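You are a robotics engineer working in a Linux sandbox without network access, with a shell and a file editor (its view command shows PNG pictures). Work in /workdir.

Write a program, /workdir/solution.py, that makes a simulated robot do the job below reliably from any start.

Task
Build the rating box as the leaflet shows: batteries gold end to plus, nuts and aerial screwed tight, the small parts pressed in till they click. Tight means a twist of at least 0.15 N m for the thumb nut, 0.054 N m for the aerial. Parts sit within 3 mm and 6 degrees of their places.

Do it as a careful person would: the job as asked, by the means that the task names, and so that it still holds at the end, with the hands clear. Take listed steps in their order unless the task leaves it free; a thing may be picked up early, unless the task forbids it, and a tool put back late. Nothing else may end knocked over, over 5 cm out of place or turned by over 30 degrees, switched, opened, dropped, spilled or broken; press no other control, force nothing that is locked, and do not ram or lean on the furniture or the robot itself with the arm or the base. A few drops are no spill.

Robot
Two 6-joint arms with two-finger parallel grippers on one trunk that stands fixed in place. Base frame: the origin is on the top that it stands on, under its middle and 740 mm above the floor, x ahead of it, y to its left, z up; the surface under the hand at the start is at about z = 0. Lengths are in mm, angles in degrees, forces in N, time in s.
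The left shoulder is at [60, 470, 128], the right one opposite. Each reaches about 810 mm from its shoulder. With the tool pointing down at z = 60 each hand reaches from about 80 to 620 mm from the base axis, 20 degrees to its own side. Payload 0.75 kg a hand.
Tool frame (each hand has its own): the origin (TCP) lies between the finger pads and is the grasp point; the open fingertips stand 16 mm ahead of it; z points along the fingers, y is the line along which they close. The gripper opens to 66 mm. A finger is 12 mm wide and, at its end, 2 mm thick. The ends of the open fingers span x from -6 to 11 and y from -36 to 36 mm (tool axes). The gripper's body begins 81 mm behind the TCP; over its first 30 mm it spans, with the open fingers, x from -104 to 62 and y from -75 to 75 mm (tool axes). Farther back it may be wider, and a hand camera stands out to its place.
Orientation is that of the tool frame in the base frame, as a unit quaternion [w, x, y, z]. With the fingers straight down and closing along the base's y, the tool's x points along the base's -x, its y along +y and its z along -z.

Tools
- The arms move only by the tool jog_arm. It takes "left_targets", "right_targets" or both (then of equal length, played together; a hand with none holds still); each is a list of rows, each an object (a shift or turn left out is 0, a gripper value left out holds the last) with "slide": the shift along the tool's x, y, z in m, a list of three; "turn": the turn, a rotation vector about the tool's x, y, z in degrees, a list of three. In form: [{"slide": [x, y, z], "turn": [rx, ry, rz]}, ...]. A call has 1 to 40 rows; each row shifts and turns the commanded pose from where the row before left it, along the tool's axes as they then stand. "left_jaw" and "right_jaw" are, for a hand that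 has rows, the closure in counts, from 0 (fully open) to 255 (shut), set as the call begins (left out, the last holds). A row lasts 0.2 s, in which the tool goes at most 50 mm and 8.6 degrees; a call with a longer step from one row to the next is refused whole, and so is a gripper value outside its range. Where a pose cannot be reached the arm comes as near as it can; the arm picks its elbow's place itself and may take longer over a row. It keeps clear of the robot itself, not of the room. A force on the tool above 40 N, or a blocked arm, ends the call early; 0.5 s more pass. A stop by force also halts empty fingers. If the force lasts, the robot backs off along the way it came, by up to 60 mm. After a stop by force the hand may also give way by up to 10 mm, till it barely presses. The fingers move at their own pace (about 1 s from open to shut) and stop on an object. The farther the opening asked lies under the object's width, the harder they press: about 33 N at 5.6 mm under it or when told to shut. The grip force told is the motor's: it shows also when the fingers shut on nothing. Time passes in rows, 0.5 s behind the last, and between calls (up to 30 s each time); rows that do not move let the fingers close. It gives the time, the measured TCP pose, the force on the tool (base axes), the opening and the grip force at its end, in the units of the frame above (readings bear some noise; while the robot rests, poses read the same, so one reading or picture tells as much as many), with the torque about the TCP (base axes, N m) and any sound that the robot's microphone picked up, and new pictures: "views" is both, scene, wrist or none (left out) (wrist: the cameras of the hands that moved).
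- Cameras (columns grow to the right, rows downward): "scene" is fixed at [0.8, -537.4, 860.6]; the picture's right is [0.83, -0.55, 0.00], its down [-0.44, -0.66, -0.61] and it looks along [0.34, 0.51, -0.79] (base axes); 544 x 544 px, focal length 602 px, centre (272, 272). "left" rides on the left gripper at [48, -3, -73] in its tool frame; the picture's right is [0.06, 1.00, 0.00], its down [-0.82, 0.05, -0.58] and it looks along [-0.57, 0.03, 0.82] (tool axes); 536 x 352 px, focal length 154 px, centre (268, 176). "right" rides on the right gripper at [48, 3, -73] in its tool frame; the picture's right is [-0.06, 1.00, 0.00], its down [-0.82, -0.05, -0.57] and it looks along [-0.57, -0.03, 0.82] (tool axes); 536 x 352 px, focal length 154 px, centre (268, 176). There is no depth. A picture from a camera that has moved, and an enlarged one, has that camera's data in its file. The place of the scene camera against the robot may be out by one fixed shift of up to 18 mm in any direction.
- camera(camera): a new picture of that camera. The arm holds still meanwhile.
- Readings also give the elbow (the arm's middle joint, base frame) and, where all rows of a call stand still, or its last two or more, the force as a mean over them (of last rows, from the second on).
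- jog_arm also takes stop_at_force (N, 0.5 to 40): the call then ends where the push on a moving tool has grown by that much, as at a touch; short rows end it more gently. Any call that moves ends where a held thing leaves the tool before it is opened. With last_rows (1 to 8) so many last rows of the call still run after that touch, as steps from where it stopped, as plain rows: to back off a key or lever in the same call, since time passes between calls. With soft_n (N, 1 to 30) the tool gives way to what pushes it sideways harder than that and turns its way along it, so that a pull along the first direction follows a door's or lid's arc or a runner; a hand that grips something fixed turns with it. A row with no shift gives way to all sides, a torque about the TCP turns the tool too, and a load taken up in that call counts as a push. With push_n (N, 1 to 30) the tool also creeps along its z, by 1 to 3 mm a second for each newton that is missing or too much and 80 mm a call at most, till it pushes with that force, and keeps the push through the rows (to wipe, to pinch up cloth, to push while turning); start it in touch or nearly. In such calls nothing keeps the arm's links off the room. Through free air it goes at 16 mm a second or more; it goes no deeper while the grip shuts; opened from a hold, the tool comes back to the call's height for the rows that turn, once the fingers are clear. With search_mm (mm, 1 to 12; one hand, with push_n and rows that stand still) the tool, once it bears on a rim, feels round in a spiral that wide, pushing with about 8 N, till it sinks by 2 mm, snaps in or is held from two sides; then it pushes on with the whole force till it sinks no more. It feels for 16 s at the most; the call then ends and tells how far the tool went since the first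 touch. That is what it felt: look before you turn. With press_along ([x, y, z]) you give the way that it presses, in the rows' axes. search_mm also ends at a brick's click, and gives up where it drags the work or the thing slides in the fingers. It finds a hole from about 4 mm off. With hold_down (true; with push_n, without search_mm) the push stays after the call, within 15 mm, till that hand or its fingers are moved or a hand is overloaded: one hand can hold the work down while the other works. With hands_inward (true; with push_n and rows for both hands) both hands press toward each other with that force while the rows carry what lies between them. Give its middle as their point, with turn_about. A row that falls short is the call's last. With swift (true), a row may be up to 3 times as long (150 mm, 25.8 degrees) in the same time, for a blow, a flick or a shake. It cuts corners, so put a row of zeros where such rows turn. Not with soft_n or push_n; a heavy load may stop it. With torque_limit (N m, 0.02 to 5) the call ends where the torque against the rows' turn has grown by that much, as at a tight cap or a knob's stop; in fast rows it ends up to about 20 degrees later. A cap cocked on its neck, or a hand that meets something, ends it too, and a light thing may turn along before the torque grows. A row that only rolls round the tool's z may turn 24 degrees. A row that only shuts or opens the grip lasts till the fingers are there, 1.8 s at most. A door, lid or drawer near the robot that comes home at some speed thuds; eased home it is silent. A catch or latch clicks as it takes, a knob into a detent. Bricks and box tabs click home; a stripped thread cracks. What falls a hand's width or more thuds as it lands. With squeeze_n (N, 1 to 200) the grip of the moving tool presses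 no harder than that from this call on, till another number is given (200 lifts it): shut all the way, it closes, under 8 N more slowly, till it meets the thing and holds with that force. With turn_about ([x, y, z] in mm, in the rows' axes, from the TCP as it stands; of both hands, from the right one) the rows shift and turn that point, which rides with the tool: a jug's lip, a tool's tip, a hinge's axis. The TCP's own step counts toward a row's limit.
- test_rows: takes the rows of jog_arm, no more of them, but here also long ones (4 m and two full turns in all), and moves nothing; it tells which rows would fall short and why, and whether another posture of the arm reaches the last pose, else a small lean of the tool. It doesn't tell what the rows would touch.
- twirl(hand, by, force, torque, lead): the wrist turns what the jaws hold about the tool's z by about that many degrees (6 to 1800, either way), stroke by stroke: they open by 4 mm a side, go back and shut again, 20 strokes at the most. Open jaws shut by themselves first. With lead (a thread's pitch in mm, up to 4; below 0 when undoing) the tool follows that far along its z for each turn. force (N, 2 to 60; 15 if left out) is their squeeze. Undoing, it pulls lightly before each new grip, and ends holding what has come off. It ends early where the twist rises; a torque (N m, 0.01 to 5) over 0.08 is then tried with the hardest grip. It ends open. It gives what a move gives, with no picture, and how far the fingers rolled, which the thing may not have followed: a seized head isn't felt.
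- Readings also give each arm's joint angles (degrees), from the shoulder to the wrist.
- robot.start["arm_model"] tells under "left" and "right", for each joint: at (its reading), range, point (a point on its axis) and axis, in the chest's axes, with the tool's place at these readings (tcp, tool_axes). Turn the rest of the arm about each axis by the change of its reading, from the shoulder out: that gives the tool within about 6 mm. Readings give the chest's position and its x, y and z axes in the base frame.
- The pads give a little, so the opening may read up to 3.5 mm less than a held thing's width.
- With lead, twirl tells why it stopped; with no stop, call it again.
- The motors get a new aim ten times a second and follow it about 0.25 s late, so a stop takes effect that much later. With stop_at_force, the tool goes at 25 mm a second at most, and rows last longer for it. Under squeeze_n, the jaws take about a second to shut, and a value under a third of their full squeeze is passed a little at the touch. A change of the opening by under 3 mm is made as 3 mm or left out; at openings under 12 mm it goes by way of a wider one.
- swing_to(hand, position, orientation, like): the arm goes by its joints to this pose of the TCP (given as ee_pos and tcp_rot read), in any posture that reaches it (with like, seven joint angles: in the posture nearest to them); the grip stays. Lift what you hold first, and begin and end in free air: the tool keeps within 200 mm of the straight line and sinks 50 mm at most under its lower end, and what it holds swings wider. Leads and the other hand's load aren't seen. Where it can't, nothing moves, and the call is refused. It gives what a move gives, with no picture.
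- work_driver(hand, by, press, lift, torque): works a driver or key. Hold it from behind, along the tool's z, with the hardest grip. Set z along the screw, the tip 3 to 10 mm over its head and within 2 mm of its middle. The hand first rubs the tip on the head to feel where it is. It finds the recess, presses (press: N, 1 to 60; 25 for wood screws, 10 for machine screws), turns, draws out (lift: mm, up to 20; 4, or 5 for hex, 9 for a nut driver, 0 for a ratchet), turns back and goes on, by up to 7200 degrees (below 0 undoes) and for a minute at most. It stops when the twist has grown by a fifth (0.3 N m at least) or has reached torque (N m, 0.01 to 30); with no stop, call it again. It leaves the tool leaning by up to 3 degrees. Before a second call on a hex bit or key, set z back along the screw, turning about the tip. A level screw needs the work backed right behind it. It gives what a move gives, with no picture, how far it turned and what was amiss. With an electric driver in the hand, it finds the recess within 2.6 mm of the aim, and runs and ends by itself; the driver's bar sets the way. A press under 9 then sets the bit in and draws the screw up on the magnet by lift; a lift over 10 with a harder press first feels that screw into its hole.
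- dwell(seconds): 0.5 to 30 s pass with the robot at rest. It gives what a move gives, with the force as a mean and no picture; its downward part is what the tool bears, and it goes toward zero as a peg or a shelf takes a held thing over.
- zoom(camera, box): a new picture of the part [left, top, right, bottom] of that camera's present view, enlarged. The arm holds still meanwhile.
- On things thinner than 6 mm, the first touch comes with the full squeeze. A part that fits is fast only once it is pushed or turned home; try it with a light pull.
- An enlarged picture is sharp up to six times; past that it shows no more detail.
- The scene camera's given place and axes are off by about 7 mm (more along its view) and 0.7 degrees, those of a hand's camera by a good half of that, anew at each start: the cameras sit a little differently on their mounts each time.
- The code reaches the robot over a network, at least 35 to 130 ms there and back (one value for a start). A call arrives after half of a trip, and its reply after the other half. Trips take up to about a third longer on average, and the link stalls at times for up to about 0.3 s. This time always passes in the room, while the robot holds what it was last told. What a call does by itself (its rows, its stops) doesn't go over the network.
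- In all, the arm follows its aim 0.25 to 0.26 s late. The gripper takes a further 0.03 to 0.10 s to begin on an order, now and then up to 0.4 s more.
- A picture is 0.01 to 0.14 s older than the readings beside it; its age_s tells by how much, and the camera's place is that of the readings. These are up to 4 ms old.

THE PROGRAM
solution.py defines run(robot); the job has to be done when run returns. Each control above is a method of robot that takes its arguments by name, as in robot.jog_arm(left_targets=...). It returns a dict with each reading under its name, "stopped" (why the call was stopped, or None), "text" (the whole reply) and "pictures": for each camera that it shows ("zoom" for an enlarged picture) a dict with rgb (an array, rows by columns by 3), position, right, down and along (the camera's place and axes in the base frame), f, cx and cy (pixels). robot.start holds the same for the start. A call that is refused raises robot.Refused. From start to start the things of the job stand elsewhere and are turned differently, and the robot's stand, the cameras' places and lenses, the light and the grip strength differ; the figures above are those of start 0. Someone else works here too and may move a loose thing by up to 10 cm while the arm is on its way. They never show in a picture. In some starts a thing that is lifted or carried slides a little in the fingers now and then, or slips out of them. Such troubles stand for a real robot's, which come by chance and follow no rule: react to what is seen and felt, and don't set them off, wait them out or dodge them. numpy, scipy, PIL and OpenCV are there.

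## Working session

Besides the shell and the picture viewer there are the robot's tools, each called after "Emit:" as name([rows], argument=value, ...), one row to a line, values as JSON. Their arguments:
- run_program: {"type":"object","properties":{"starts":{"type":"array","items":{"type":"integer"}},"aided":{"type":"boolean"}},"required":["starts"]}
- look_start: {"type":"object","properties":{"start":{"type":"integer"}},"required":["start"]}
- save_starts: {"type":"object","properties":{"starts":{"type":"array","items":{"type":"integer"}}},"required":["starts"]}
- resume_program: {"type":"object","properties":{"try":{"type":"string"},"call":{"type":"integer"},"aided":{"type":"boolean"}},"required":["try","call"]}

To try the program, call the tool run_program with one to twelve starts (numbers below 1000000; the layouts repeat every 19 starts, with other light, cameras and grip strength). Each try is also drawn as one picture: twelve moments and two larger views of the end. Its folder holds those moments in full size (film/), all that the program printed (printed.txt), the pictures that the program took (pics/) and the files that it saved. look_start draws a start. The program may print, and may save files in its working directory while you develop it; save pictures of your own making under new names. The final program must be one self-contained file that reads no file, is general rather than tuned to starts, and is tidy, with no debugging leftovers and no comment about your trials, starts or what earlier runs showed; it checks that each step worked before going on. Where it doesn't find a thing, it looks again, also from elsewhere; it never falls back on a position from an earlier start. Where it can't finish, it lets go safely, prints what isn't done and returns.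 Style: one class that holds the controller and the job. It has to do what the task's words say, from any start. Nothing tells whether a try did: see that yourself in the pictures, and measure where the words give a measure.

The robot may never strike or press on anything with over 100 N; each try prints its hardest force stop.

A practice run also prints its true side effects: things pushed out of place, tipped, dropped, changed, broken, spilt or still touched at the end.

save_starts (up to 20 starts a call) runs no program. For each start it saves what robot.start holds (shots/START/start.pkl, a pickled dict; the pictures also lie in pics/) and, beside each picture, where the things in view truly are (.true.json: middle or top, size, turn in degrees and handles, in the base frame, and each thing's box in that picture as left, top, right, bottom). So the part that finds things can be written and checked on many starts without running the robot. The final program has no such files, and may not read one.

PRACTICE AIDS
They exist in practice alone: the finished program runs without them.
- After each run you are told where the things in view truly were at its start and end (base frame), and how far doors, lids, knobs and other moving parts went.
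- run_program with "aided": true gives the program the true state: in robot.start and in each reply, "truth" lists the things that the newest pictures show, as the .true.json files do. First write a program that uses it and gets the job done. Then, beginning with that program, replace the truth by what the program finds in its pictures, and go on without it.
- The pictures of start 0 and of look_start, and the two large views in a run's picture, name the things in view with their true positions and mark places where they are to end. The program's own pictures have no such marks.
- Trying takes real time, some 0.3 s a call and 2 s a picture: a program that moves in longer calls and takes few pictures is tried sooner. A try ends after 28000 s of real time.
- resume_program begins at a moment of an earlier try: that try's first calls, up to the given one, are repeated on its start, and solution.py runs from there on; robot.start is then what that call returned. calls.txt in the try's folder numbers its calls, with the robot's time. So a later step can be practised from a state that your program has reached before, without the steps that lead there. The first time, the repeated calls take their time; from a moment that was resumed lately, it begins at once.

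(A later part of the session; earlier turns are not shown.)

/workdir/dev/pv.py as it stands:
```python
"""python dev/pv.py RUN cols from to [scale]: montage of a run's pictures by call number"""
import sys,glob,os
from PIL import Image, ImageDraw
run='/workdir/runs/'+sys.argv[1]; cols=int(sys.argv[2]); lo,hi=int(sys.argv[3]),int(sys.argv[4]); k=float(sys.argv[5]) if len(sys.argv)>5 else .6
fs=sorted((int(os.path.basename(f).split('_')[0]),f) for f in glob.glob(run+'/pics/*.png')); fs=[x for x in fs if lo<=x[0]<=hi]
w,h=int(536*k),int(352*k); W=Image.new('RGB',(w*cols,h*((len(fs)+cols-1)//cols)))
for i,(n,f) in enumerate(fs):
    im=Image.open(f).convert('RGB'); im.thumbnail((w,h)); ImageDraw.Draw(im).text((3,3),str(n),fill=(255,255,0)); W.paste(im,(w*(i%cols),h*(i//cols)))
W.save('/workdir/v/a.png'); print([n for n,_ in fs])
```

Emit:
run_program(starts=[60,56,64,66,67,68,69,70,72,73,74,76], aided=true)

```text
start 60: the program ran to its end; ended at 1391 s after 583 calls; force stops 0; side effects: none; picture: runs/058_start60/film.png
truly, at the start (base frame, mm): rating box chassis middle [315.0, 88.0, 33.0], turned -88.0 degrees; circuit board middle [178.0, 341.0, 22.0], turned -75.0 degrees; rating box hood middle [408.0, -7.0, 28.0], turned -92.0 degrees; battery middle [430.0, 322.0, 15.0], turned -77.0 degrees; battery middle [479.0, 334.0, 15.0], turned -77.0 degrees; radio module middle [266.0, 311.0, 8.0], turned 0.0 degrees; buzzer middle [258.0, -146.0, 8.0], turned -137.0 degrees; thumb nut middle [310.0, -130.0, 9.0], turned 48.0 degrees; thumb nut middle [160.0, 122.0, 9.0], turned 67.0 degrees; red push button middle [140.0, -239.0, 12.0], turned -126.0 degrees; orange push button middle [473.0, -240.0, 12.0], turned 63.0 degrees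; yellow push button middle [385.0, -293.0, 12.0], turned 105.0 degrees; green push button middle [220.0, 68.0, 12.0], turned -22.0 degrees; blue push button middle [135.0, -46.0, 12.0], turned 28.0 degrees; volume knob middle [133.0, -169.0, 9.0], turned -47.0 degrees; lamp lens middle [149.0, 61.0, 10.0], turned 150.0 degrees
truly, at the end (base frame, mm): rating box chassis middle [315.0, 88.0, 33.0], turned -88.0 degrees; circuit board middle [317.0, 27.0, 24.0], turned -88.0 degrees; rating box hood middle [314.0, 88.0, 38.0], turned -88.0 degrees; battery middle [313.0, 132.0, 21.0], turned -88.0 degrees; radio module middle [316.0, 51.0, 31.0], turned 92.0 degrees; buzzer middle [318.0, -1.0, 31.0], turned -120.0 degrees; thumb nut middle [310.0, -130.0, 9.0], turned 48.0 degrees; thumb nut middle [160.0, 122.0, 9.0], turned 67.0 degrees; red push button middle [140.0, -239.0, 12.0], turned -126.0 degrees; orange push button middle [473.0, -240.0, 12.0], turned 63.0 degrees; yellow push button middle [385.0, -293.0, 12.0], turned 105.0 degrees; green push button middle [240.0, 90.0, 12.0], turned -22.0 degrees; blue push button middle [135.0, -46.0, 12.0], turned 28.0 degrees; volume knob middle [133.0, -169.0, 9.0], turned -47.0 degrees; lamp lens middle [149.0, 61.0, 10.0], turned 150.0 degrees; aerial middle [309.0, -244.0, 42.0], turned 161.0 degrees
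battery: dropped
battery: dropped
board: dropped
radio: dropped
radio: the radio would not go in
buzzer: dropped
hood: the hood slipped out of the fingers
hood: dropped

start 56: the program ran to its end; ended at 1580 s after 776 calls; force stops 0; side effects: none; picture: runs/058_start56/film.png
truly, at the start (base frame, mm): rating box chassis middle [361.0, -28.0, 33.0], turned 97.0 degrees; circuit board middle [174.0, 254.0, 22.0], turned -88.0 degrees; rating box hood middle [481.0, 40.0, 28.0], turned -91.0 degrees; battery middle [461.0, 303.0, 15.0], turned -67.0 degrees; battery middle [507.0, 323.0, 15.0], turned -67.0 degrees; radio module middle [250.0, -88.0, 8.0], turned -166.0 degrees; buzzer middle [269.0, 313.0, 8.0], turned 88.0 degrees; thumb nut middle [335.0, 267.0, 9.0], turned 45.0 degrees; thumb nut middle [422.0, -248.0, 9.0], turned 172.0 degrees; red push button middle [540.0, -329.0, 12.0], turned -34.0 degrees; orange push button middle [92.0, -71.0, 12.0], turned -177.0 degrees; yellow push button middle [256.0, -324.0, 12.0], turned 149.0 degrees; green push button middle [490.0, -213.0, 12.0], turned -99.0 degrees; blue push button middle [165.0, 32.0, 12.0], turned 157.0 degrees; volume knob middle [131.0, -256.0, 9.0], turned -146.0 degrees; lamp lens middle [368.0, -466.0, 10.0], turned 179.0 degrees
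truly, at the end (base frame, mm): rating box chassis middle [361.0, -28.0, 33.0], turned 97.0 degrees; circuit board middle [354.0, 32.0, 25.0], turned 96.0 degrees; rating box hood middle [349.0, -20.0, 48.0], turned 95.0 degrees; battery middle [374.0, -135.0, 21.0], turned 96.0 degrees; battery middle [366.0, -71.0, 21.0], turned 97.0 degrees; radio module middle [356.0, 8.0, 32.0], turned -84.0 degrees; buzzer middle [350.0, 60.0, 31.0], turned 83.0 degrees; thumb nut middle [335.0, 267.0, 9.0], turned 45.0 degrees; thumb nut middle [422.0, -248.0, 9.0], turned 172.0 degrees; red push button middle [540.0, -329.0, 12.0], turned -34.0 degrees; orange push button middle [92.0, -71.0, 12.0], turned -177.0 degrees; yellow push button middle [256.0, -324.0, 12.0], turned 149.0 degrees; green push button middle [490.0, -213.0, 12.0], turned -99.0 degrees; blue push button middle [165.0, 32.0, 12.0], turned 157.0 degrees; volume knob middle [131.0, -256.0, 9.0], turned -146.0 degrees; lamp lens middle [368.0, -466.0, 10.0], turned 179.0 degrees
battery: dropped
battery: dropped
board: dropped
radio: dropped
buzzer: dropped
hood: dropped
hood: the fingers missed the hood
hood: the hood is nowhere to be seen
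hood: the hood is nowhere to be seen
hood: the hood is nowhere to be seen
hood: the hood is nowhere to be seen
hood: the hood is nowhere to be seen

start 64: the program ran to its end; ended at 928 s after 392 calls; force stops 0; side effects: none; picture: runs/058_start64/film.png
truly, at the start (base frame, mm): rating box chassis middle [346.0, 82.0, 33.0], turned -96.0 degrees; circuit board middle [307.0, 442.0, 22.0], turned -93.0 degrees; rating box hood middle [479.0, 155.0, 28.0], turned 92.0 degrees; battery middle [369.0, 382.0, 15.0], turned -87.0 degrees; battery middle [419.0, 384.0, 15.0], turned -87.0 degrees; radio module middle [91.0, 264.0, 8.0], turned -21.0 degrees; buzzer middle [418.0, 486.0, 8.0], turned 154.0 degrees; thumb nut middle [164.0, 205.0, 9.0], turned -56.0 degrees; thumb nut middle [428.0, -171.0, 9.0], turned -111.0 degrees; red push button middle [295.0, -329.0, 12.0], turned 81.0 degrees; orange push button middle [488.0, -170.0, 12.0], turned 125.0 degrees; yellow push button middle [475.0, -80.0, 12.0], turned -115.0 degrees; green push button middle [332.0, -214.0, 12.0], turned -81.0 degrees; blue push button middle [239.0, 139.0, 12.0], turned -123.0 degrees; volume knob middle [242.0, -224.0, 9.0], turned -116.0 degrees; lamp lens middle [230.0, -8.0, 10.0], turned 21.0 degrees
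truly, at the end (base frame, mm): rating box chassis middle [346.0, 82.0, 33.0], turned -96.0 degrees; circuit board middle [338.0, 22.0, 28.0], turned -98.0 degrees; rating box hood middle [346.0, 82.0, 38.0], turned -96.0 degrees; battery middle [358.0, 189.0, 22.0], turned -97.0 degrees; battery middle [351.0, 125.0, 21.0], turned -95.0 degrees; radio module middle [340.0, 45.0, 34.0], turned -97.0 degrees; buzzer middle [333.0, -6.0, 35.0], turned -163.0 degrees; thumb nut middle [164.0, 205.0, 9.0], turned -56.0 degrees; thumb nut middle [428.0, -171.0, 9.0], turned -111.0 degrees; red push button middle [295.0, -329.0, 12.0], turned 81.0 degrees; green push button middle [332.0, -214.0, 12.0], turned -81.0 degrees; blue push button middle [239.0, 139.0, 12.0], turned -123.0 degrees; volume knob middle [242.0, -224.0, 9.0], turned -116.0 degrees; lamp lens middle [230.0, -8.0, 10.0], turned 21.0 degrees; aerial middle [145.0, -102.0, 42.0], turned -169.0 degrees; module holder middle [255.0, 250.0, 6.0], turned -90.0 degrees
battery: dropped
battery: dropped
board: dropped
radio: dropped
buzzer: dropped
hood: dropped

start 66: the program ran to its end; ended at 1475 s after 737 calls; force stops 1, the hardest at 41 N; side effects: none; picture: runs/058_start66/film.png
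truly, at the start (base frame, mm): rating box chassis middle [315.0, -30.0, 33.0], turned -90.0 degrees; circuit board middle [248.0, 297.0, 22.0], turned -91.0 degrees; rating box hood middle [422.0, 10.0, 28.0], turned -81.0 degrees; battery middle [318.0, 273.0, 15.0], turned -107.0 degrees; battery middle [366.0, 258.0, 15.0], turned -107.0 degrees; radio module middle [452.0, 258.0, 8.0], turned -52.0 degrees; buzzer middle [157.0, -21.0, 8.0], turned 96.0 degrees; thumb nut middle [287.0, -236.0, 9.0], turned 155.0 degrees; thumb nut middle [242.0, -33.0, 9.0], turned 56.0 degrees; red push button middle [144.0, -131.0, 12.0], turned 128.0 degrees; orange push button middle [436.0, -230.0, 12.0], turned -8.0 degrees; yellow push button middle [294.0, -285.0, 12.0], turned 68.0 degrees; green push button middle [98.0, -254.0, 12.0], turned -55.0 degrees; blue push button middle [469.0, -368.0, 12.0], turned -57.0 degrees; volume knob middle [356.0, -443.0, 9.0], turned 169.0 degrees; lamp lens middle [218.0, -84.0, 10.0], turned -2.0 degrees
truly, at the end (base frame, mm): rating box chassis middle [315.0, -30.0, 33.0], turned -90.0 degrees; circuit board middle [315.0, -90.0, 24.0], turned -89.0 degrees; rating box hood middle [298.0, -39.0, 46.0], turned -90.0 degrees; battery middle [315.0, 14.0, 21.0], turned -90.0 degrees; battery middle [315.0, 78.0, 22.0], turned -90.0 degrees; radio module middle [315.0, -66.0, 32.0], turned 91.0 degrees; thumb nut middle [287.0, -236.0, 9.0], turned 155.0 degrees; thumb nut middle [242.0, -33.0, 9.0], turned 56.0 degrees; red push button middle [144.0, -131.0, 12.0], turned 128.0 degrees; orange push button middle [436.0, -230.0, 12.0], turned -8.0 degrees; yellow push button middle [294.0, -285.0, 12.0], turned 68.0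 degrees; green push button middle [98.0, -254.0, 12.0], turned -55.0 degrees; blue push button middle [469.0, -368.0, 12.0], turned -57.0 degrees; volume knob middle [356.0, -443.0, 9.0], turned 169.0 degrees; lamp lens middle [218.0, -84.0, 10.0], turned -2.0 degrees; aerial middle [175.0, -259.0, 42.0], turned 144.0 degrees
battery: dropped
battery: dropped
board: dropped
radio: dropped
buzzer: dropped
hood: dropped
hood: the fingers missed the hood
hood: the hood is nowhere to be seen
hood: the hood is nowhere to be seen
hood: the hood is nowhere to be seen
hood: the hood is nowhere to be seen
hood: the hood is nowhere to be seen

start 67: the program ran to its end; ended at 3149 s after 1369 calls; force stops 0; side effects: rating buzzer on the floor; picture: runs/058_start67/film.png
truly, at the start (base frame, mm): rating box chassis middle [360.0, -35.0, 33.0], turned -95.0 degrees; circuit board middle [228.0, 239.0, 22.0], turned -108.0 degrees; rating box hood middle [511.0, -85.0, 28.0], turned -89.0 degrees; battery middle [389.0, 202.0, 15.0], turned -59.0 degrees; battery middle [432.0, 228.0, 15.0], turned -59.0 degrees; radio module middle [525.0, 114.0, 8.0], turned -43.0 degrees; buzzer middle [235.0, -88.0, 8.0], turned 102.0 degrees; thumb nut middle [191.0, -180.0, 9.0], turned 117.0 degrees; thumb nut middle [263.0, -149.0, 9.0], turned -154.0 degrees; red push button middle [122.0, -274.0, 12.0], turned -114.0 degrees; orange push button middle [321.0, -445.0, 12.0], turned -177.0 degrees; yellow push button middle [498.0, -367.0, 12.0], turned 129.0 degrees; green push button middle [275.0, -391.0, 12.0], turned 45.0 degrees; blue push button middle [555.0, -402.0, 12.0], turned -106.0 degrees; volume knob middle [253.0, -340.0, 9.0],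 turned -153.0 degrees; lamp lens middle [381.0, -384.0, 10.0], turned -159.0 degrees
truly, at the end (base frame, mm): rating box chassis middle [360.0, -35.0, 33.0], turned -95.0 degrees; circuit board middle [354.0, -95.0, 24.0], turned -96.0 degrees; rating box hood middle [349.0, -34.0, 48.0], turned -97.0 degrees; battery middle [369.0, 73.0, 21.0], turned -95.0 degrees; battery middle [364.0, 9.0, 22.0], turned -95.0 degrees; radio module middle [357.0, -70.0, 31.0], turned -96.0 degrees; buzzer middle [61.0, 843.0, -731.0], turned -120.0 degrees; thumb nut middle [191.0, -180.0, 9.0], turned 117.0 degrees; thumb nut middle [263.0, -149.0, 9.0], turned -154.0 degrees; red push button middle [122.0, -274.0, 12.0], turned -114.0 degrees; orange push button middle [321.0, -445.0, 12.0], turned -177.0 degrees; yellow push button middle [498.0, -367.0, 12.0], turned 129.0 degrees; green push button middle [275.0, -391.0, 12.0], turned 45.0 degrees; blue push button middle [555.0, -402.0, 12.0], turned -106.0 degrees; volume knob middle [253.0, -340.0, 9.0], turned -153.0 degrees; lamp lens middle [381.0, -384.0, 10.0], turned -159.0 degrees
battery: dropped
battery: dropped
board: dropped
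radio: dropped
buzzer: dropped
buzzer: the buzzer is nowhere to be seen
buzzer: the buzzer is nowhere to be seen
buzzer: the buzzer is nowhere to be seen
buzzer: the buzzer is nowhere to be seen
buzzer: the buzzer is nowhere to be seen
buzzer: the buzzer is nowhere to be seen
hood: dropped
hood: the fingers missed the hood
hood: the hood is nowhere to be seen
hood: the hood is nowhere to be seen
hood: the hood is nowhere to be seen
hood: the hood is nowhere to be seen
hood: the hood is nowhere to be seen

start 68: the program ran to its end; ended at 1117 s after 506 calls; force stops 0; side effects: none; picture: runs/058_start68/film.png
truly, at the start (base frame, mm): rating box chassis middle [311.0, -77.0, 33.0], turned -92.0 degrees; circuit board middle [135.0, 97.0, 22.0], turned -105.0 degrees; rating box hood middle [440.0, -80.0, 28.0], turned -90.0 degrees; battery middle [350.0, 158.0, 15.0], turned -100.0 degrees; battery middle [399.0, 149.0, 15.0], turned -100.0 degrees; radio module middle [196.0, -64.0, 8.0], turned -127.0 degrees; buzzer middle [192.0, 256.0, 8.0], turned 149.0 degrees; thumb nut middle [385.0, 39.0, 9.0], turned -64.0 degrees; thumb nut middle [311.0, -388.0, 9.0], turned 63.0 degrees; red push button middle [346.0, -316.0, 12.0], turned -64.0 degrees; orange push button middle [571.0, -345.0, 12.0], turned -116.0 degrees; yellow push button middle [424.0, -387.0, 12.0], turned -123.0 degrees; green push button middle [269.0, -498.0, 12.0], turned 176.0 degrees; blue push button middle [212.0, -184.0, 12.0], turned 95.0 degrees; volume knob middle [217.0, -446.0, 9.0], turned -30.0 degrees; lamp lens middle [119.0, -230.0, 10.0], turned 79.0 degrees
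truly, at the end (base frame, mm): rating box chassis middle [311.0, -77.0, 33.0], turned -92.0 degrees; circuit board middle [309.0, -138.0, 24.0], turned -92.0 degrees; rating box hood middle [311.0, -78.0, 38.0], turned -92.0 degrees; battery middle [314.0, 31.0, 21.0], turned -92.0 degrees; battery middle [313.0, -33.0, 22.0], turned -92.0 degrees; radio module middle [310.0, -113.0, 32.0], turned 89.0 degrees; thumb nut middle [385.0, 39.0, 9.0], turned -64.0 degrees; thumb nut middle [311.0, -388.0, 9.0], turned 63.0 degrees; red push button middle [346.0, -316.0, 12.0], turned -64.0 degrees; yellow push button middle [424.0, -387.0, 12.0], turned -123.0 degrees; green push button middle [269.0, -498.0, 12.0], turned 176.0 degrees; blue push button middle [212.0, -184.0, 12.0], turned 95.0 degrees; volume knob middle [217.0, -446.0, 9.0], turned -30.0 degrees; lamp lens middle [119.0, -230.0, 10.0], turned 79.0 degrees; aerial middle [259.0, -361.0, 42.0], turned -153.0 degrees; module holder middle [205.0, 50.0, 6.0], turned -90.0 degrees
battery: dropped
battery: dropped
board: dropped
radio: dropped
radio: the right camera does not show the radio
radio: the right camera does not show the radio
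radio: the right camera does not show the radio
buzzer: dropped
hood: dropped

start 69: the program ran to its end; ended at 1011 s after 456 calls; force stops 0; side effects: none; picture: runs/058_start69/film.png
truly, at the start (base frame, mm): rating box chassis middle [354.0, 19.0, 33.0], turned -94.0 degrees; circuit board middle [182.0, 265.0, 22.0], turned -107.0 degrees; rating box hood middle [459.0, 56.0, 28.0], turned -89.0 degrees; battery middle [372.0, 340.0, 15.0], turned -104.0 degrees; battery middle [421.0, 328.0, 15.0], turned -104.0 degrees; radio module middle [323.0, 267.0, 8.0], turned 176.0 degrees; buzzer middle [208.0, 403.0, 8.0], turned -110.0 degrees; thumb nut middle [170.0, 57.0, 9.0], turned 75.0 degrees; thumb nut middle [243.0, 43.0, 9.0], turned -140.0 degrees; red push button middle [197.0, -128.0, 12.0], turned -40.0 degrees; orange push button middle [534.0, -307.0, 12.0], turned -98.0 degrees; yellow push button middle [452.0, -302.0, 12.0], turned -165.0 degrees; green push button middle [428.0, -200.0, 12.0], turned 46.0 degrees; blue push button middle [310.0, -309.0, 12.0], turned -169.0 degrees; volume knob middle [237.0, -338.0, 9.0], turned 46.0 degrees; lamp lens middle [246.0, -2.0, 10.0], turned 5.0 degrees
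truly, at the end (base frame, mm): rating box chassis middle [351.0, 14.0, 33.0], turned -94.0 degrees; circuit board middle [346.0, -46.0, 24.0], turned -94.0 degrees; rating box hood middle [351.0, 14.0, 38.0], turned -94.0 degrees; battery middle [354.0, 58.0, 21.0], turned -94.0 degrees; battery middle [359.0, 121.0, 21.0], turned -95.0 degrees; radio module middle [348.0, -22.0, 31.0], turned 85.0 degrees; buzzer middle [344.0, -74.0, 31.0], turned -58.0 degrees; thumb nut middle [170.0, 57.0, 9.0], turned 75.0 degrees; thumb nut middle [243.0, 43.0, 9.0], turned -140.0 degrees; red push button middle [197.0, -128.0, 12.0], turned -40.0 degrees; orange push button middle [534.0, -307.0, 12.0], turned -98.0 degrees; yellow push button middle [452.0, -302.0, 12.0], turned -165.0 degrees; green push button middle [428.0, -200.0, 12.0], turned 46.0 degrees; blue push button middle [310.0, -309.0, 12.0], turned -169.0 degrees; volume knob middle [237.0, -338.0, 9.0], turned 46.0 degrees; lamp lens middle [246.0, -2.0, 10.0], turned 5.0 degrees
battery: dropped
battery: the battery is not where it was
battery: dropped
board: dropped
radio: dropped
buzzer: the buzzer is not where it was
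buzzer: dropped
hood: dropped

start 70: the program ran to its end; ended at 1156 s after 507 calls; force stops 0; side effects: none; picture: runs/058_start70/film.png
truly, at the start (base frame, mm): rating box chassis middle [273.0, 67.0, 33.0], turned -91.0 degrees; circuit board middle [192.0, 282.0, 22.0], turned -94.0 degrees; rating box hood middle [414.0, -116.0, 28.0], turned 98.0 degrees; battery middle [364.0, 313.0, 15.0], turned -84.0 degrees; battery middle [414.0, 317.0, 15.0], turned -84.0 degrees; radio module middle [132.0, -113.0, 8.0], turned 94.0 degrees; buzzer middle [199.0, -122.0, 8.0], turned 164.0 degrees; thumb nut middle [171.0, 46.0, 9.0], turned 106.0 degrees; thumb nut middle [99.0, -180.0, 9.0], turned -36.0 degrees; red push button middle [191.0, -16.0, 12.0], turned -104.0 degrees; orange push button middle [289.0, -273.0, 12.0], turned -14.0 degrees; yellow push button middle [299.0, -215.0, 12.0], turned 173.0 degrees; green push button middle [427.0, 94.0, 12.0], turned 147.0 degrees; blue push button middle [216.0, -298.0, 12.0], turned 29.0 degrees; volume knob middle [203.0, 150.0, 9.0], turned -162.0 degrees; lamp lens middle [351.0, -50.0, 10.0], turned 2.0 degrees
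truly, at the end (base frame, mm): rating box chassis middle [273.0, 67.0, 33.0], turned -91.0 degrees; circuit board middle [271.0, 7.0, 24.0], turned -91.0 degrees; rating box hood middle [272.0, 68.0, 38.0], turned -91.0 degrees; battery middle [275.0, 175.0, 22.0], turned -92.0 degrees; battery middle [274.0, 111.0, 21.0], turned -92.0 degrees; radio module middle [271.0, 31.0, 31.0], turned 89.0 degrees; buzzer middle [270.0, -21.0, 31.0], turned 119.0 degrees; thumb nut middle [171.0, 46.0, 9.0], turned 106.0 degrees; thumb nut middle [99.0, -180.0, 9.0], turned -36.0 degrees; red push button middle [191.0, -16.0, 12.0], turned -104.0 degrees; orange push button middle [289.0, -273.0, 12.0], turned -14.0 degrees; yellow push button middle [299.0, -215.0, 12.0], turned 173.0 degrees; green push button middle [427.0, 94.0, 12.0], turned 147.0 degrees; blue push button middle [216.0, -298.0, 12.0], turned 29.0 degrees; volume knob middle [203.0, 150.0, 9.0], turned -162.0 degrees; lamp lens middle [351.0, -50.0, 10.0], turned 2.0 degrees
battery: dropped
battery: dropped
board: dropped
radio: dropped
radio: the fingers missed the radio
radio: the right camera does not show the radio
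buzzer: dropped
hood: dropped
hood: the hood slipped out of the fingers

start 72: the program ran to its end; ended at 1885 s after 704 calls; force stops 0; side effects: none; picture: runs/058_start72/film.png
truly, at the start (base frame, mm): rating box chassis middle [340.0, -32.0, 33.0], turned 92.0 degrees; circuit board middle [247.0, 323.0, 22.0], turned -69.0 degrees; rating box hood middle [440.0, 70.0, 28.0], turned -90.0 degrees; battery middle [326.0, 287.0, 15.0], turned -95.0 degrees; battery middle [375.0, 283.0, 15.0], turned -95.0 degrees; radio module middle [474.0, 340.0, 8.0], turned 121.0 degrees; buzzer middle [497.0, 38.0, 8.0], turned -8.0 degrees; thumb nut middle [90.0, -51.0, 9.0], turned 145.0 degrees; thumb nut middle [139.0, 268.0, 9.0], turned -11.0 degrees; red push button middle [504.0, -170.0, 12.0], turned -60.0 degrees; orange push button middle [259.0, -126.0, 12.0], turned -83.0 degrees; yellow push button middle [149.0, -157.0, 12.0], turned 68.0 degrees; green push button middle [394.0, -284.0, 12.0], turned -178.0 degrees; blue push button middle [206.0, 15.0, 12.0], turned 53.0 degrees; volume knob middle [153.0, -300.0, 9.0], turned -134.0 degrees; lamp lens middle [217.0, 113.0, 10.0], turned 177.0 degrees
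truly, at the end (base frame, mm): rating box chassis middle [337.0, -36.0, 33.0], turned 92.0 degrees; circuit board middle [334.0, 25.0, 24.0], turned 93.0 degrees; rating box hood middle [336.0, -36.0, 38.0], turned 92.0 degrees; battery middle [338.0, -80.0, 21.0], turned 93.0 degrees; battery middle [341.0, -144.0, 22.0], turned 93.0 degrees; radio module middle [335.0, 1.0, 31.0], turned -88.0 degrees; buzzer middle [333.0, 53.0, 31.0], turned -129.0 degrees; thumb nut middle [90.0, -51.0, 9.0], turned 145.0 degrees; thumb nut middle [139.0, 268.0, 9.0], turned -11.0 degrees; red push button middle [504.0, -170.0, 12.0], turned -60.0 degrees; orange push button middle [259.0, -126.0, 12.0], turned -83.0 degrees; yellow push button middle [149.0, -157.0, 12.0], turned 68.0 degrees; green push button middle [394.0, -284.0, 12.0], turned -178.0 degrees; blue push button middle [206.0, 15.0, 12.0], turned 53.0 degrees; volume knob middle [153.0, -300.0, 9.0], turned -134.0 degrees; lamp lens middle [217.0, 113.0, 10.0], turned 177.0 degrees
battery: dropped
battery: dropped
board: dropped
radio: the fingers missed the radio
radio: dropped
radio: the fingers missed the radio
radio: the radio is nowhere to be seen
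buzzer: dropped
hood: dropped

start 73: the program ran to its end; ended at 1039 s after 455 calls; force stops 0; side effects: none; picture: runs/058_start73/film.png
truly, at the start (base frame, mm): rating box chassis middle [265.0, 20.0, 33.0], turned -90.0 degrees; circuit board middle [167.0, 269.0, 22.0], turned -61.0 degrees; rating box hood middle [379.0, -244.0, 28.0], turned 91.0 degrees; battery middle [399.0, 282.0, 15.0], turned -68.0 degrees; battery middle [446.0, 300.0, 15.0], turned -68.0 degrees; radio module middle [362.0, -20.0, 8.0], turned -154.0 degrees; buzzer middle [274.0, 296.0, 8.0], turned -129.0 degrees; thumb nut middle [194.0, 27.0, 9.0], turned 48.0 degrees; thumb nut middle [185.0, -101.0, 9.0], turned -171.0 degrees; red push button middle [111.0, -239.0, 12.0], turned 150.0 degrees; orange push button middle [273.0, -309.0, 12.0], turned -16.0 degrees; yellow push button middle [166.0, -260.0, 12.0], turned -116.0 degrees; green push button middle [304.0, -244.0, 12.0], turned 48.0 degrees; blue push button middle [205.0, -190.0, 12.0], turned -49.0 degrees; volume knob middle [427.0, 84.0, 9.0], turned 142.0 degrees; lamp lens middle [146.0, -9.0, 10.0], turned -58.0 degrees
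truly, at the end (base frame, mm): rating box chassis middle [265.0, 20.0, 33.0], turned -90.0 degrees; circuit board middle [265.0, -41.0, 24.0], turned -90.0 degrees; rating box hood middle [265.0, 20.0, 38.0], turned -90.0 degrees; battery middle [265.0, 128.0, 21.0], turned -90.0 degrees; battery middle [265.0, 64.0, 21.0], turned -90.0 degrees; radio module middle [265.0, -17.0, 31.0], turned -88.0 degrees; buzzer middle [265.0, -69.0, 31.0], turned 135.0 degrees; thumb nut middle [194.0, 27.0, 9.0], turned 48.0 degrees; thumb nut middle [185.0, -101.0, 9.0], turned -171.0 degrees; red push button middle [111.0, -239.0, 12.0], turned 150.0 degrees; orange push button middle [273.0, -309.0, 12.0], turned -16.0 degrees; yellow push button middle [166.0, -260.0, 12.0], turned -116.0 degrees; green push button middle [304.0, -244.0, 12.0], turned 48.0 degrees; blue push button middle [205.0, -190.0, 12.0], turned -49.0 degrees; volume knob middle [427.0, 84.0, 9.0], turned 142.0 degrees; lamp lens middle [146.0, -9.0, 10.0], turned -58.0 degrees
battery: dropped
battery: the fingers missed the battery
battery: the battery is nowhere to be seen
battery: dropped
board: dropped
radio: dropped
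buzzer: dropped
hood: dropped

start 74: the program ran to its end; ended at 885 s after 401 calls; force stops 0; side effects: none; picture: runs/058_start74/film.png
truly, at the start (base frame, mm): rating box chassis middle [359.0, 140.0, 33.0], turned -101.0 degrees; circuit board middle [275.0, 411.0, 22.0], turned -77.0 degrees; rating box hood middle [480.0, 79.0, 28.0], turned -90.0 degrees; battery middle [391.0, 404.0, 15.0], turned -83.0 degrees; battery middle [440.0, 410.0, 15.0], turned -83.0 degrees; radio module middle [201.0, 344.0, 8.0], turned -122.0 degrees; buzzer middle [296.0, 509.0, 8.0], turned 62.0 degrees; thumb nut middle [202.0, -117.0, 9.0], turned 92.0 degrees; thumb nut middle [338.0, 378.0, 9.0], turned -90.0 degrees; red push button middle [188.0, -328.0, 12.0], turned -113.0 degrees; orange push button middle [561.0, -127.0, 12.0], turned -121.0 degrees; yellow push button middle [247.0, -236.0, 12.0], turned 115.0 degrees; green push button middle [395.0, -293.0, 12.0], turned 128.0 degrees; blue push button middle [180.0, -47.0, 12.0], turned 79.0 degrees; volume knob middle [271.0, -162.0, 9.0], turned 141.0 degrees; lamp lens middle [247.0, 86.0, 10.0], turned -68.0 degrees
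truly, at the end (base frame, mm): rating box chassis middle [359.0, 140.0, 33.0], turned -101.0 degrees; circuit board middle [348.0, 81.0, 24.0], turned -101.0 degrees; rating box hood middle [359.0, 140.0, 38.0], turned -101.0 degrees; battery middle [379.0, 246.0, 21.0], turned -100.0 degrees; battery middle [367.0, 183.0, 21.0], turned -101.0 degrees; radio module middle [352.0, 105.0, 31.0], turned 79.0 degrees; buzzer middle [343.0, 54.0, 31.0], turned 10.0 degrees; thumb nut middle [202.0, -117.0, 9.0], turned 92.0 degrees; thumb nut middle [338.0, 378.0, 9.0], turned -90.0 degrees; red push button middle [188.0, -328.0, 12.0], turned -113.0 degrees; orange push button middle [561.0, -127.0, 12.0], turned -121.0 degrees; yellow push button middle [247.0, -236.0, 12.0], turned 115.0 degrees; blue push button middle [180.0, -47.0, 12.0], turned 79.0 degrees; volume knob middle [271.0, -162.0, 9.0], turned 141.0 degrees; lamp lens middle [247.0, 86.0, 10.0], turned -68.0 degrees; aerial middle [333.0, -141.0, 42.0], turned 177.0 degrees
battery: dropped
battery: dropped
board: dropped
radio: dropped
buzzer: dropped
hood: dropped

start 76: the program ran to its end; ended at 1661 s after 789 calls; force stops 1, the hardest at 45 N; side effects: none; picture: runs/058_start76/film.png
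truly, at the start (base frame, mm): rating box chassis middle [363.0, 20.0, 33.0], turned -83.0 degrees; circuit board middle [309.0, 278.0, 22.0], turned -78.0 degrees; rating box hood middle [491.0, 26.0, 28.0], turned -88.0 degrees; battery middle [385.0, 309.0, 15.0], turned -77.0 degrees; battery middle [434.0, 320.0, 15.0], turned -77.0 degrees; radio module middle [129.0, 310.0, 8.0], turned -27.0 degrees; buzzer middle [198.0, 73.0, 8.0], turned -68.0 degrees; thumb nut middle [132.0, 98.0, 9.0], turned 162.0 degrees; thumb nut middle [186.0, 240.0, 9.0], turned -13.0 degrees; red push button middle [260.0, -108.0, 12.0], turned -95.0 degrees; orange push button middle [515.0, -377.0, 12.0], turned 170.0 degrees; yellow push button middle [415.0, -296.0, 12.0], turned 139.0 degrees; green push button middle [222.0, -285.0, 12.0], turned 146.0 degrees; blue push button middle [436.0, -383.0, 12.0], turned 160.0 degrees; volume knob middle [228.0, -176.0, 9.0], turned -62.0 degrees; lamp lens middle [249.0, 43.0, 10.0], turned -14.0 degrees
truly, at the end (base frame, mm): rating box chassis middle [362.0, 20.0, 33.0], turned -83.0 degrees; circuit board middle [413.0, -22.0, 11.0], turned -83.0 degrees; rating box hood middle [352.0, 10.0, 48.0], turned -81.0 degrees; battery middle [349.0, 127.0, 21.0], turned -83.0 degrees; battery middle [452.0, 55.0, 7.0], turned -101.0 degrees; radio module middle [412.0, 3.0, 18.0], turned -83.0 degrees; buzzer middle [440.0, -39.0, 7.0], turned -88.0 degrees; thumb nut middle [132.0, 98.0, 9.0], turned 162.0 degrees; thumb nut middle [186.0, 240.0, 9.0], turned -13.0 degrees; red push button middle [260.0, -108.0, 12.0], turned -95.0 degrees; orange push button middle [515.0, -377.0, 12.0], turned 170.0 degrees; yellow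 push button middle [415.0, -296.0, 12.0], turned 139.0 degrees; green push button middle [222.0, -285.0, 12.0], turned 146.0 degrees; blue push button middle [436.0, -383.0, 12.0], turned 160.0 degrees; volume knob middle [228.0, -176.0, 9.0], turned -62.0 degrees; lamp lens middle [249.0, 43.0, 10.0], turned -14.0 degrees
battery: dropped
battery: dropped
battery: the left arm was stopped: stopped in row 14 (left hand): the force on the tool passed its limit at 45 N (the readings are from after the stop); the commanded pose is now the measured one
battery: no hand can bring the battery to its place
battery: no hand can bring the battery to its place
battery: no hand can bring the battery to its place
battery: no hand can bring the battery to its place
battery: no hand can bring the battery to its place
board: dropped
radio: dropped
radio: the radio did not stay in its place
radio: the radio slipped out of the fingers
buzzer: dropped
buzzer: no hand can bring the buzzer to its place
buzzer: no hand can bring the buzzer to its place
buzzer: no hand can bring the buzzer to its place
buzzer: no hand can bring the buzzer to its place
buzzer: no hand can bring the buzzer to its place
buzzer: no hand can bring the buzzer to its place
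hood: the chassis is not where it was
hood: dropped
hood: the fingers missed the hood
hood: the hood is nowhere to be seen
hood: the hood is nowhere to be seen
hood: the hood is nowhere to be seen
hood: the hood is nowhere to be seen
```

```bash
cd /workdir && cat solution.py && ls && wc -l src/*.py box.py /tmp/box_056.py && cat lg.sh
```

```text
import sys; sys.path[:0]=['/workdir/dev']
from devbox import *
def run(robot): go(robot, patience=6, hdrops=[0,1,2,3,4,5], stop=6, skip=True)
__pycache__
ba.pkl
ba.py
box.py
build.sh
c1.pkl
c2.pkl
dev
dev.py
fit0.py
geo0.py
harness.py
kd.pkl
kin.py
lg.sh
lib0.py
mont.py
pics
runs
shots
solution.py
src
src_bak5
src_bak6
src_bak7
start0
t1.py
t2.py
t3.py
t4.py
t5.py
t6.py
v
   199 src/a_head.py
   358 src/b_shapes.py
   299 src/c_vision.py
   314 src/d_class.py
   178 src/e_motion.py
   238 src/f_survey.py
   118 src/g_plan.py
   415 src/h_handle.py
   101 src/i_job.py
  2220 box.py
  2161 /tmp/box_056.py
  6601 total
#!/bin/bash
# usage: lg.sh RUN [from-step] [to-step] [-a]
f=/workdir/runs/$1/log.txt
awk -v a=${2:-0} -v b=${3:-99} -v all=$4 '$2=="STEP"{s=$3; on=1} (on||a==0)&&s>=a&&s<=b&&(all!=""||($0!~/ pic[0-9]+ .*True| settle |SAVED|REPLY None snap/)){print}' $f | sed 's/  */ /g; s/\[ /[/g; s/ \]/]/g' | cut -c1-190
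```

```bash
cd /workdir && ./lg.sh 058_start64 2 5 | cut -c1-220 | head -150
```

```text
141 STEP 2 board
141 PLAN board left cost 1.1 final True from [312. 437. 18.] to [340. 14. 20.] pitch 0 0s
157 CLASP board True open 40.8 pad [2.7 -0. 11.1]
163 DROPPED board off [-1. 2. 0.]
163 SETBACK RuntimeError: dropped []
169 EXAMINE [45, 46] [(0.85, 180, [341, 22, 13]), (0.8, 180, [348, 30, 13]), (0.7, 180, [330, 12, 13]), (0.68, 0, [354, 36, 13])]
169 pic45 board False score 0.00 share 0.00 moved [0. 0. 0. 0. 0. 0.]
169 WEIGH z 17 tilt 180 -> [344. 23. 15.] 168 0.41
169 WEIGH z 9 tilt 0 -> [342. 19. 34.] 12 0.89
169 WEIGH z 23 tilt 0 -> [341. 18. 34.] 12 0.89
169 WEIGH z 11 tilt 0 -> [341. 18. 33.] 12 0.9
169 WEIGH z -1 tilt 0 -> [340. 19. 3.] 0 0.0
170 FOUND board ([341.0, 18.0, 33.0], 12) pics 45-46 true ['([342.0, 26.0, 31.0], 13)']
170 PLAN board left cost 1.9 final True from [340. 18. 29.] to [340. 16. 20.] pitch 19 0s
184 CLASP board True open 40.8 pad [2.4 0. 11.4]
191 HOVER off [0.1 0.4 9.5] lean 0.1 pad [1.6 0. 9.9] q [56. 36. 73. 3. 65. -43.] truetilt [1]
192 PUSH 5 off [0.1 0.7 1.2] lean 0.3 F [1.2 -0.9 3.5] open 40.8 
193 GAUGE [0.3 0.6 1.2] lean 0 pic 51 true [(24.0, 0)]
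196 LETGO z 21.3 rose [-2.4 0.9 32.3]
197 INSPECT off [-0.4 -0.3 0.6] lean 0.6 pic 52 true [(24.0, 0)]
198 TRUE chassis [346.0, 82.0] -96.0 | board [59. 0. 24.] yaw 0 tilt 0
198 STEP 3 radio
198 PLAN radio left cost 1.7 final True from [93. 261. -0.] to [343. 40. 22.] pitch 0 0s
205 CLASP radio True open 20.8 pad [3.3 -0. 12.]
213 DROPPED radio off [6. 5. 20.]
213 SETBACK RuntimeError: dropped []
219 EXAMINE [56, 57] [(0.79, 56, [397, 204, 12]), (0.71, 37, [353, 46, 30]), (0.71, 96, [358, 190, 20]), (0.7, 37, [353, 48, 18])]
219 WEIGH z 24 tilt 37 -> [353. 45. 31.] 28 0.85
219 WEIGH z 22 tilt 0 -> [354. 45. 31.] 28 0.85
219 WEIGH z 42 tilt 1 -> [353. 45. 31.] 28 0.85
219 WEIGH z 30 tilt 1 -> [353. 45. 31.] 28 0.85
219 WEIGH z 18 tilt 1 -> [353. 45. 31.] 28 0.85
219 WEIGH z 6 tilt 1 -> [349. 45. 14.] 1 0.0
220 FOUND radio ([353.0, 45.0, 31.0], 28) pics 56-57 true ['([354.0, 53.0, 30.0], 29)']
220 PLAN radio left cost 3.1 final True from [350. 45. 24.] to [342. 39. 22.] pitch 15 0s
229 CLASP radio True open 25.0 pad [2.9 0. 11.3]
238 HOVER off [-0.4 -0.2 9.4] lean 0.3 pad [1.9 0. 11.1] q [62. 31. 81. -18. 62. -118.] truetilt [1]
239 PUSH 5 off [1.1 0.7 3.8] lean 0.3 F [-0.6 -1.2 5.7] open 25.0 
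240 GAUGE [1.1 -0.7 3.8] lean 0 pic 62 true [(35.0, 1)]
241 REPLY stopped in row 2 (left hand): it sank and bears again, or is held from two sides; the commanded pose is now the measured one snap 
241 PUSH 8 search off [0.7 0.8 -0.4] lean 0.9 F [-0.5 -1.3 2.3] open 25.0 click since the first touch: [0.2, 0.2, -4.3]
244 LETGO z 21.7 rose [-2.7 -0.4 31.7]
245 INSPECT off [0.6 -0.5 -0.2] lean 0.8 pic 63 true [(31.0, 0)]
246 TRUE chassis [346.0, 82.0] -96.0 | radio [36. 1. 31.] yaw 1 tilt 0
246 STEP 4 buzzer
246 PLAN buzzer left cost 2.8 final True from [425. 481. -0.] to [337. -12. 23.] pitch 10 1s
254 CLASP buzzer True open 16.4 pad [2. -0. 10.2]
257 SLID buzzer [0.4 0. -0.4] [0. 4. -0.] pic 66 tilt 4 true [0]
261 DROPPED buzzer off [-0. 2. 0.]
261 SETBACK RuntimeError: dropped []
268 EXAMINE [67, 68] [(0.8, 0, [334, -12, 17]), (0.76, 180, [337, -12, 30]), (0.66, 45, [326, -14, 17]), (0.57, 45, [341, 22, 30])]
268 WEIGH z 9 tilt 0 -> [334. -12. 17.] 0 0.0
268 WEIGH z 12 tilt 45 -> [326. -14. 17.] 45 0.0
268 WEIGH z 28 tilt 1 -> [337. -12. 33.] 3 0.83
268 WEIGH z 16 tilt 1 -> [336. -12. 32.] 3 0.83
268 WEIGH z 4 tilt 1 -> [335. -11. 12.] 1 0.0
269 FOUND buzzer ([336.0, -12.0, 32.0], 3) pics 67-68 true ['([337.0, -6.0, 32.0], 0)']
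269 PLAN buzzer right cost 2.7 final True from [337. -12. 25.] to [336. -12. 23.] pitch 0 0s
284 CLASP buzzer True open 16.6 pad [2.3 0. 9.2]
287 SLID buzzer [-1.9 -0. -0.6] [-0. 4. -0.] pic 71 tilt 4 true [1]
290 HOVER off [0.2 -0.4 8.7] lean 0.3 pad [0.4 -0. 8.5] q [59. 42. 59. 2. 79. -112.] truetilt [3]
291 PUSH 5 off [-0.2 0.1 1.6] lean 0.3 F [-0.6 -2. 5.8] open 16.6 
292 GAUGE [-0.1 -0.1 1.6] lean 1 pic 73 true [(32.0, 3)]
293 PUSH 10 off [0.3 0. 1.2] lean 0.2 F [0.4 0.4 11.5] open 16.6 
294 PUSH 15 off [0.2 0.4 0.2] lean 0.3 F [2.1 4. 14.6] open 16.6 click
298 LETGO z 22.9 rose [-0.1 -0.7 30.]
299 pic74 board False score 0.76 share 0.40 moved [0. -0. 0. -0. -0. 0.]
299 INSPECT off [-0.3 0.8 1.] lean 5.4 pic 74 true [(36.0, 5)]
300 TRUE chassis [346.0, 82.0] -96.0 | buzzer [89. -2. 36.] yaw -67 tilt 5
300 STEP 5 hood
300 PLAN hood left cost 1.2 final True from [481. 147. -0.] to [346. 77. 9.] pitch 0 0s
324 CLASP hood True open 55.4 pad [2.6 0. 2.4]
332 DROPPED hood off [2. 0. 22.]
332 SETBACK RuntimeError: dropped []
338 EXAMINE [81, 82] [(0.88, 0, [351, 79, 37]), (0.8, 0, [342, 43, 50]), (0.63, 0, [350, 49, 50]), (0.58, 0, [370, 131, 28])]
338 WEIGH z 9 tilt 0 -> [349. 78. 52.] 0 0.91
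338 WEIGH z 24 tilt 0 -> [349. 78. 52.] 0 0.91
338 WEIGH z 12 tilt 0 -> [349. 78. 52.] 0 0.92
338 WEIGH z -0 tilt 0 -> [349. 78. 52.] 0 0.91
339 FOUND hood ([349.0, 78.0, 52.0], 0) pics 81-82 true ['([349.0, 83.0, 53.0], 0)']
339 PLAN hood left cost 1.0 final True from [349. 78. 25.] to [345. 76. 9.] pitch 0 0s
350 CLASP hood True open 55.4 pad [1.7 0. 1.6]
351 SETDOWN hood [100. 150. 0.]
355 PUSH 4 F [-0.8 -1.5 5.4] open 55.4 click
358 LETGO z -1.1 rose [0.2 1.1 35.7]
359 PLAN hood left cost 1.4 final True from [100. 150. 0.] to [345. 76. 9.] pitch 10 0s
376 CLASP hood True open 55.4 pad [1.3 -0. 2.7]
383 HOVER off [-0.3 0.2 19.2] lean 0.2 pad [1.8 0. 3.1] q [52. 26. 86. 2. 62. -46.] truetilt [1]
384 PUSH 5 off [-0.5 0. 0.8] lean 0.2 F [-0.9 2.3 10.7] open 55.4 
385 GAUGE [-0.5 0.1 0.8] lean 0 pic 93 true [(38.0, 0)]
389 LETGO z 9.9 rose [0.6 1.3 35.]
390 INSPECT off [-0. -0. 0.4] lean 0.0 pic 94 true [(38.0, 0)]
391 TRUE chassis [346.0, 82.0] -96.0 | hood [0. 0. 38.] yaw 0 tilt 0
391 END 6 fitted, setbacks 0 pics 94 wall 973 robot 743 cpu 98
392 FINAL chassis [346.0, 82.0] -96.0 | green [296. 17. 12.] yaw 15 tilt 0 | red [414. -8. 12.] yaw 177 tilt 0 | buzzer [89. -4. 35.] yaw -67 tilt 6 | radio [37. -2. 34.] yaw -1 tilt 6 | bat
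```

```bash
cd /workdir && ./lg.sh 058_start64 4 4 -a | sed -n '/^284/,$p' | cut -c1-220; grep FINAL runs/058_start64/log.txt | tr '|' '\n'; python dev/pv.py 058_start64 3 283 300
```

```text
284 CLASP buzzer True open 16.6 pad [2.3 0. 9.2]
287 pic71 buzzer True score 0.94 share 0.99 moved [-1.3 0.1 0.4 -0.6 -3.6 -0.]
287 SLID buzzer [-1.9 -0. -0.6] [-0. 4. -0.] pic 71 tilt 4 true [1]
287 pic71 board True score 0.89 share 0.96 moved [-0.3 0.5 0.6 0.4 0.4 0.]
288 settle 1 [-0.1 0.4 2.3] [0.6 0. -0.]
289 pic72 buzzer True score 0.88 share 0.94 moved [0.2 -0. 0.1 -0.1 -0.7 -0.]
289 pic72 board True score 0.87 share 0.89 moved [0.2 -0.1 0.2 -0. 0.1 0.2]
290 settle 1 [-0.5 -0.1 -0.3] [-0.3 -0.1 0.]
290 HOVER off [0.2 -0.4 8.7] lean 0.3 pad [0.4 -0. 8.5] q [59. 42. 59. 2. 79. -112.] truetilt [3]
291 PUSH 5 off [-0.2 0.1 1.6] lean 0.3 F [-0.6 -2. 5.8] open 16.6 
292 pic73 buzzer True score 0.81 share 0.95 moved [0.2 -0. 0.2 -0.1 -0.5 -0.]
292 pic73 board True score 0.84 share 0.85 moved [0.2 0. 0.6 -0.2 0.3 0.3]
292 GAUGE [-0.1 -0.1 1.6] lean 1 pic 73 true [(32.0, 3)]
293 PUSH 10 off [0.3 0. 1.2] lean 0.2 F [0.4 0.4 11.5] open 16.6 
294 REPLY None snap 
294 PUSH 15 off [0.2 0.4 0.2] lean 0.3 F [2.1 4. 14.6] open 16.6 click
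298 LETGO z 22.9 rose [-0.1 -0.7 30.]
299 pic74 board False score 0.76 share 0.40 moved [0. -0. 0. -0. -0. 0.]
299 pic74 board True score 0.79 share 0.72 moved [-1.8 -0.1 1.6 -0.6 -0.7 -3.]
299 pic74 buzzer True score 0.60 share 0.91 moved [1.1 0.1 1.6 -3.3 -5.4 0.1]
299 INSPECT off [-0.3 0.8 1.] lean 5.4 pic 74 true [(36.0, 5)]
300 TRUE chassis [346.0, 82.0] -96.0 | buzzer [89. -2. 36.] yaw -67 tilt 5
300 SAVED done4
392 FINAL chassis [346.0, 82.0] -96.0 
 green [296.  17.  12.] yaw 15 tilt 0 
 red [414.  -8.  12.] yaw 177 tilt 0 
 buzzer [89. -4. 35.] yaw -67 tilt 6 
 radio [37. -2. 34.] yaw -1 tilt 6 
 battery [-43.   0.  21.] yaw 1 tilt 76 
 battery [-108.    1.   22.] yaw -1 tilt 2 
 hood [ 0.  0. 38.] yaw 0 tilt 0 
 board [61. -2. 28.] yaw -2 tilt 6
[284, 287, 293]
```

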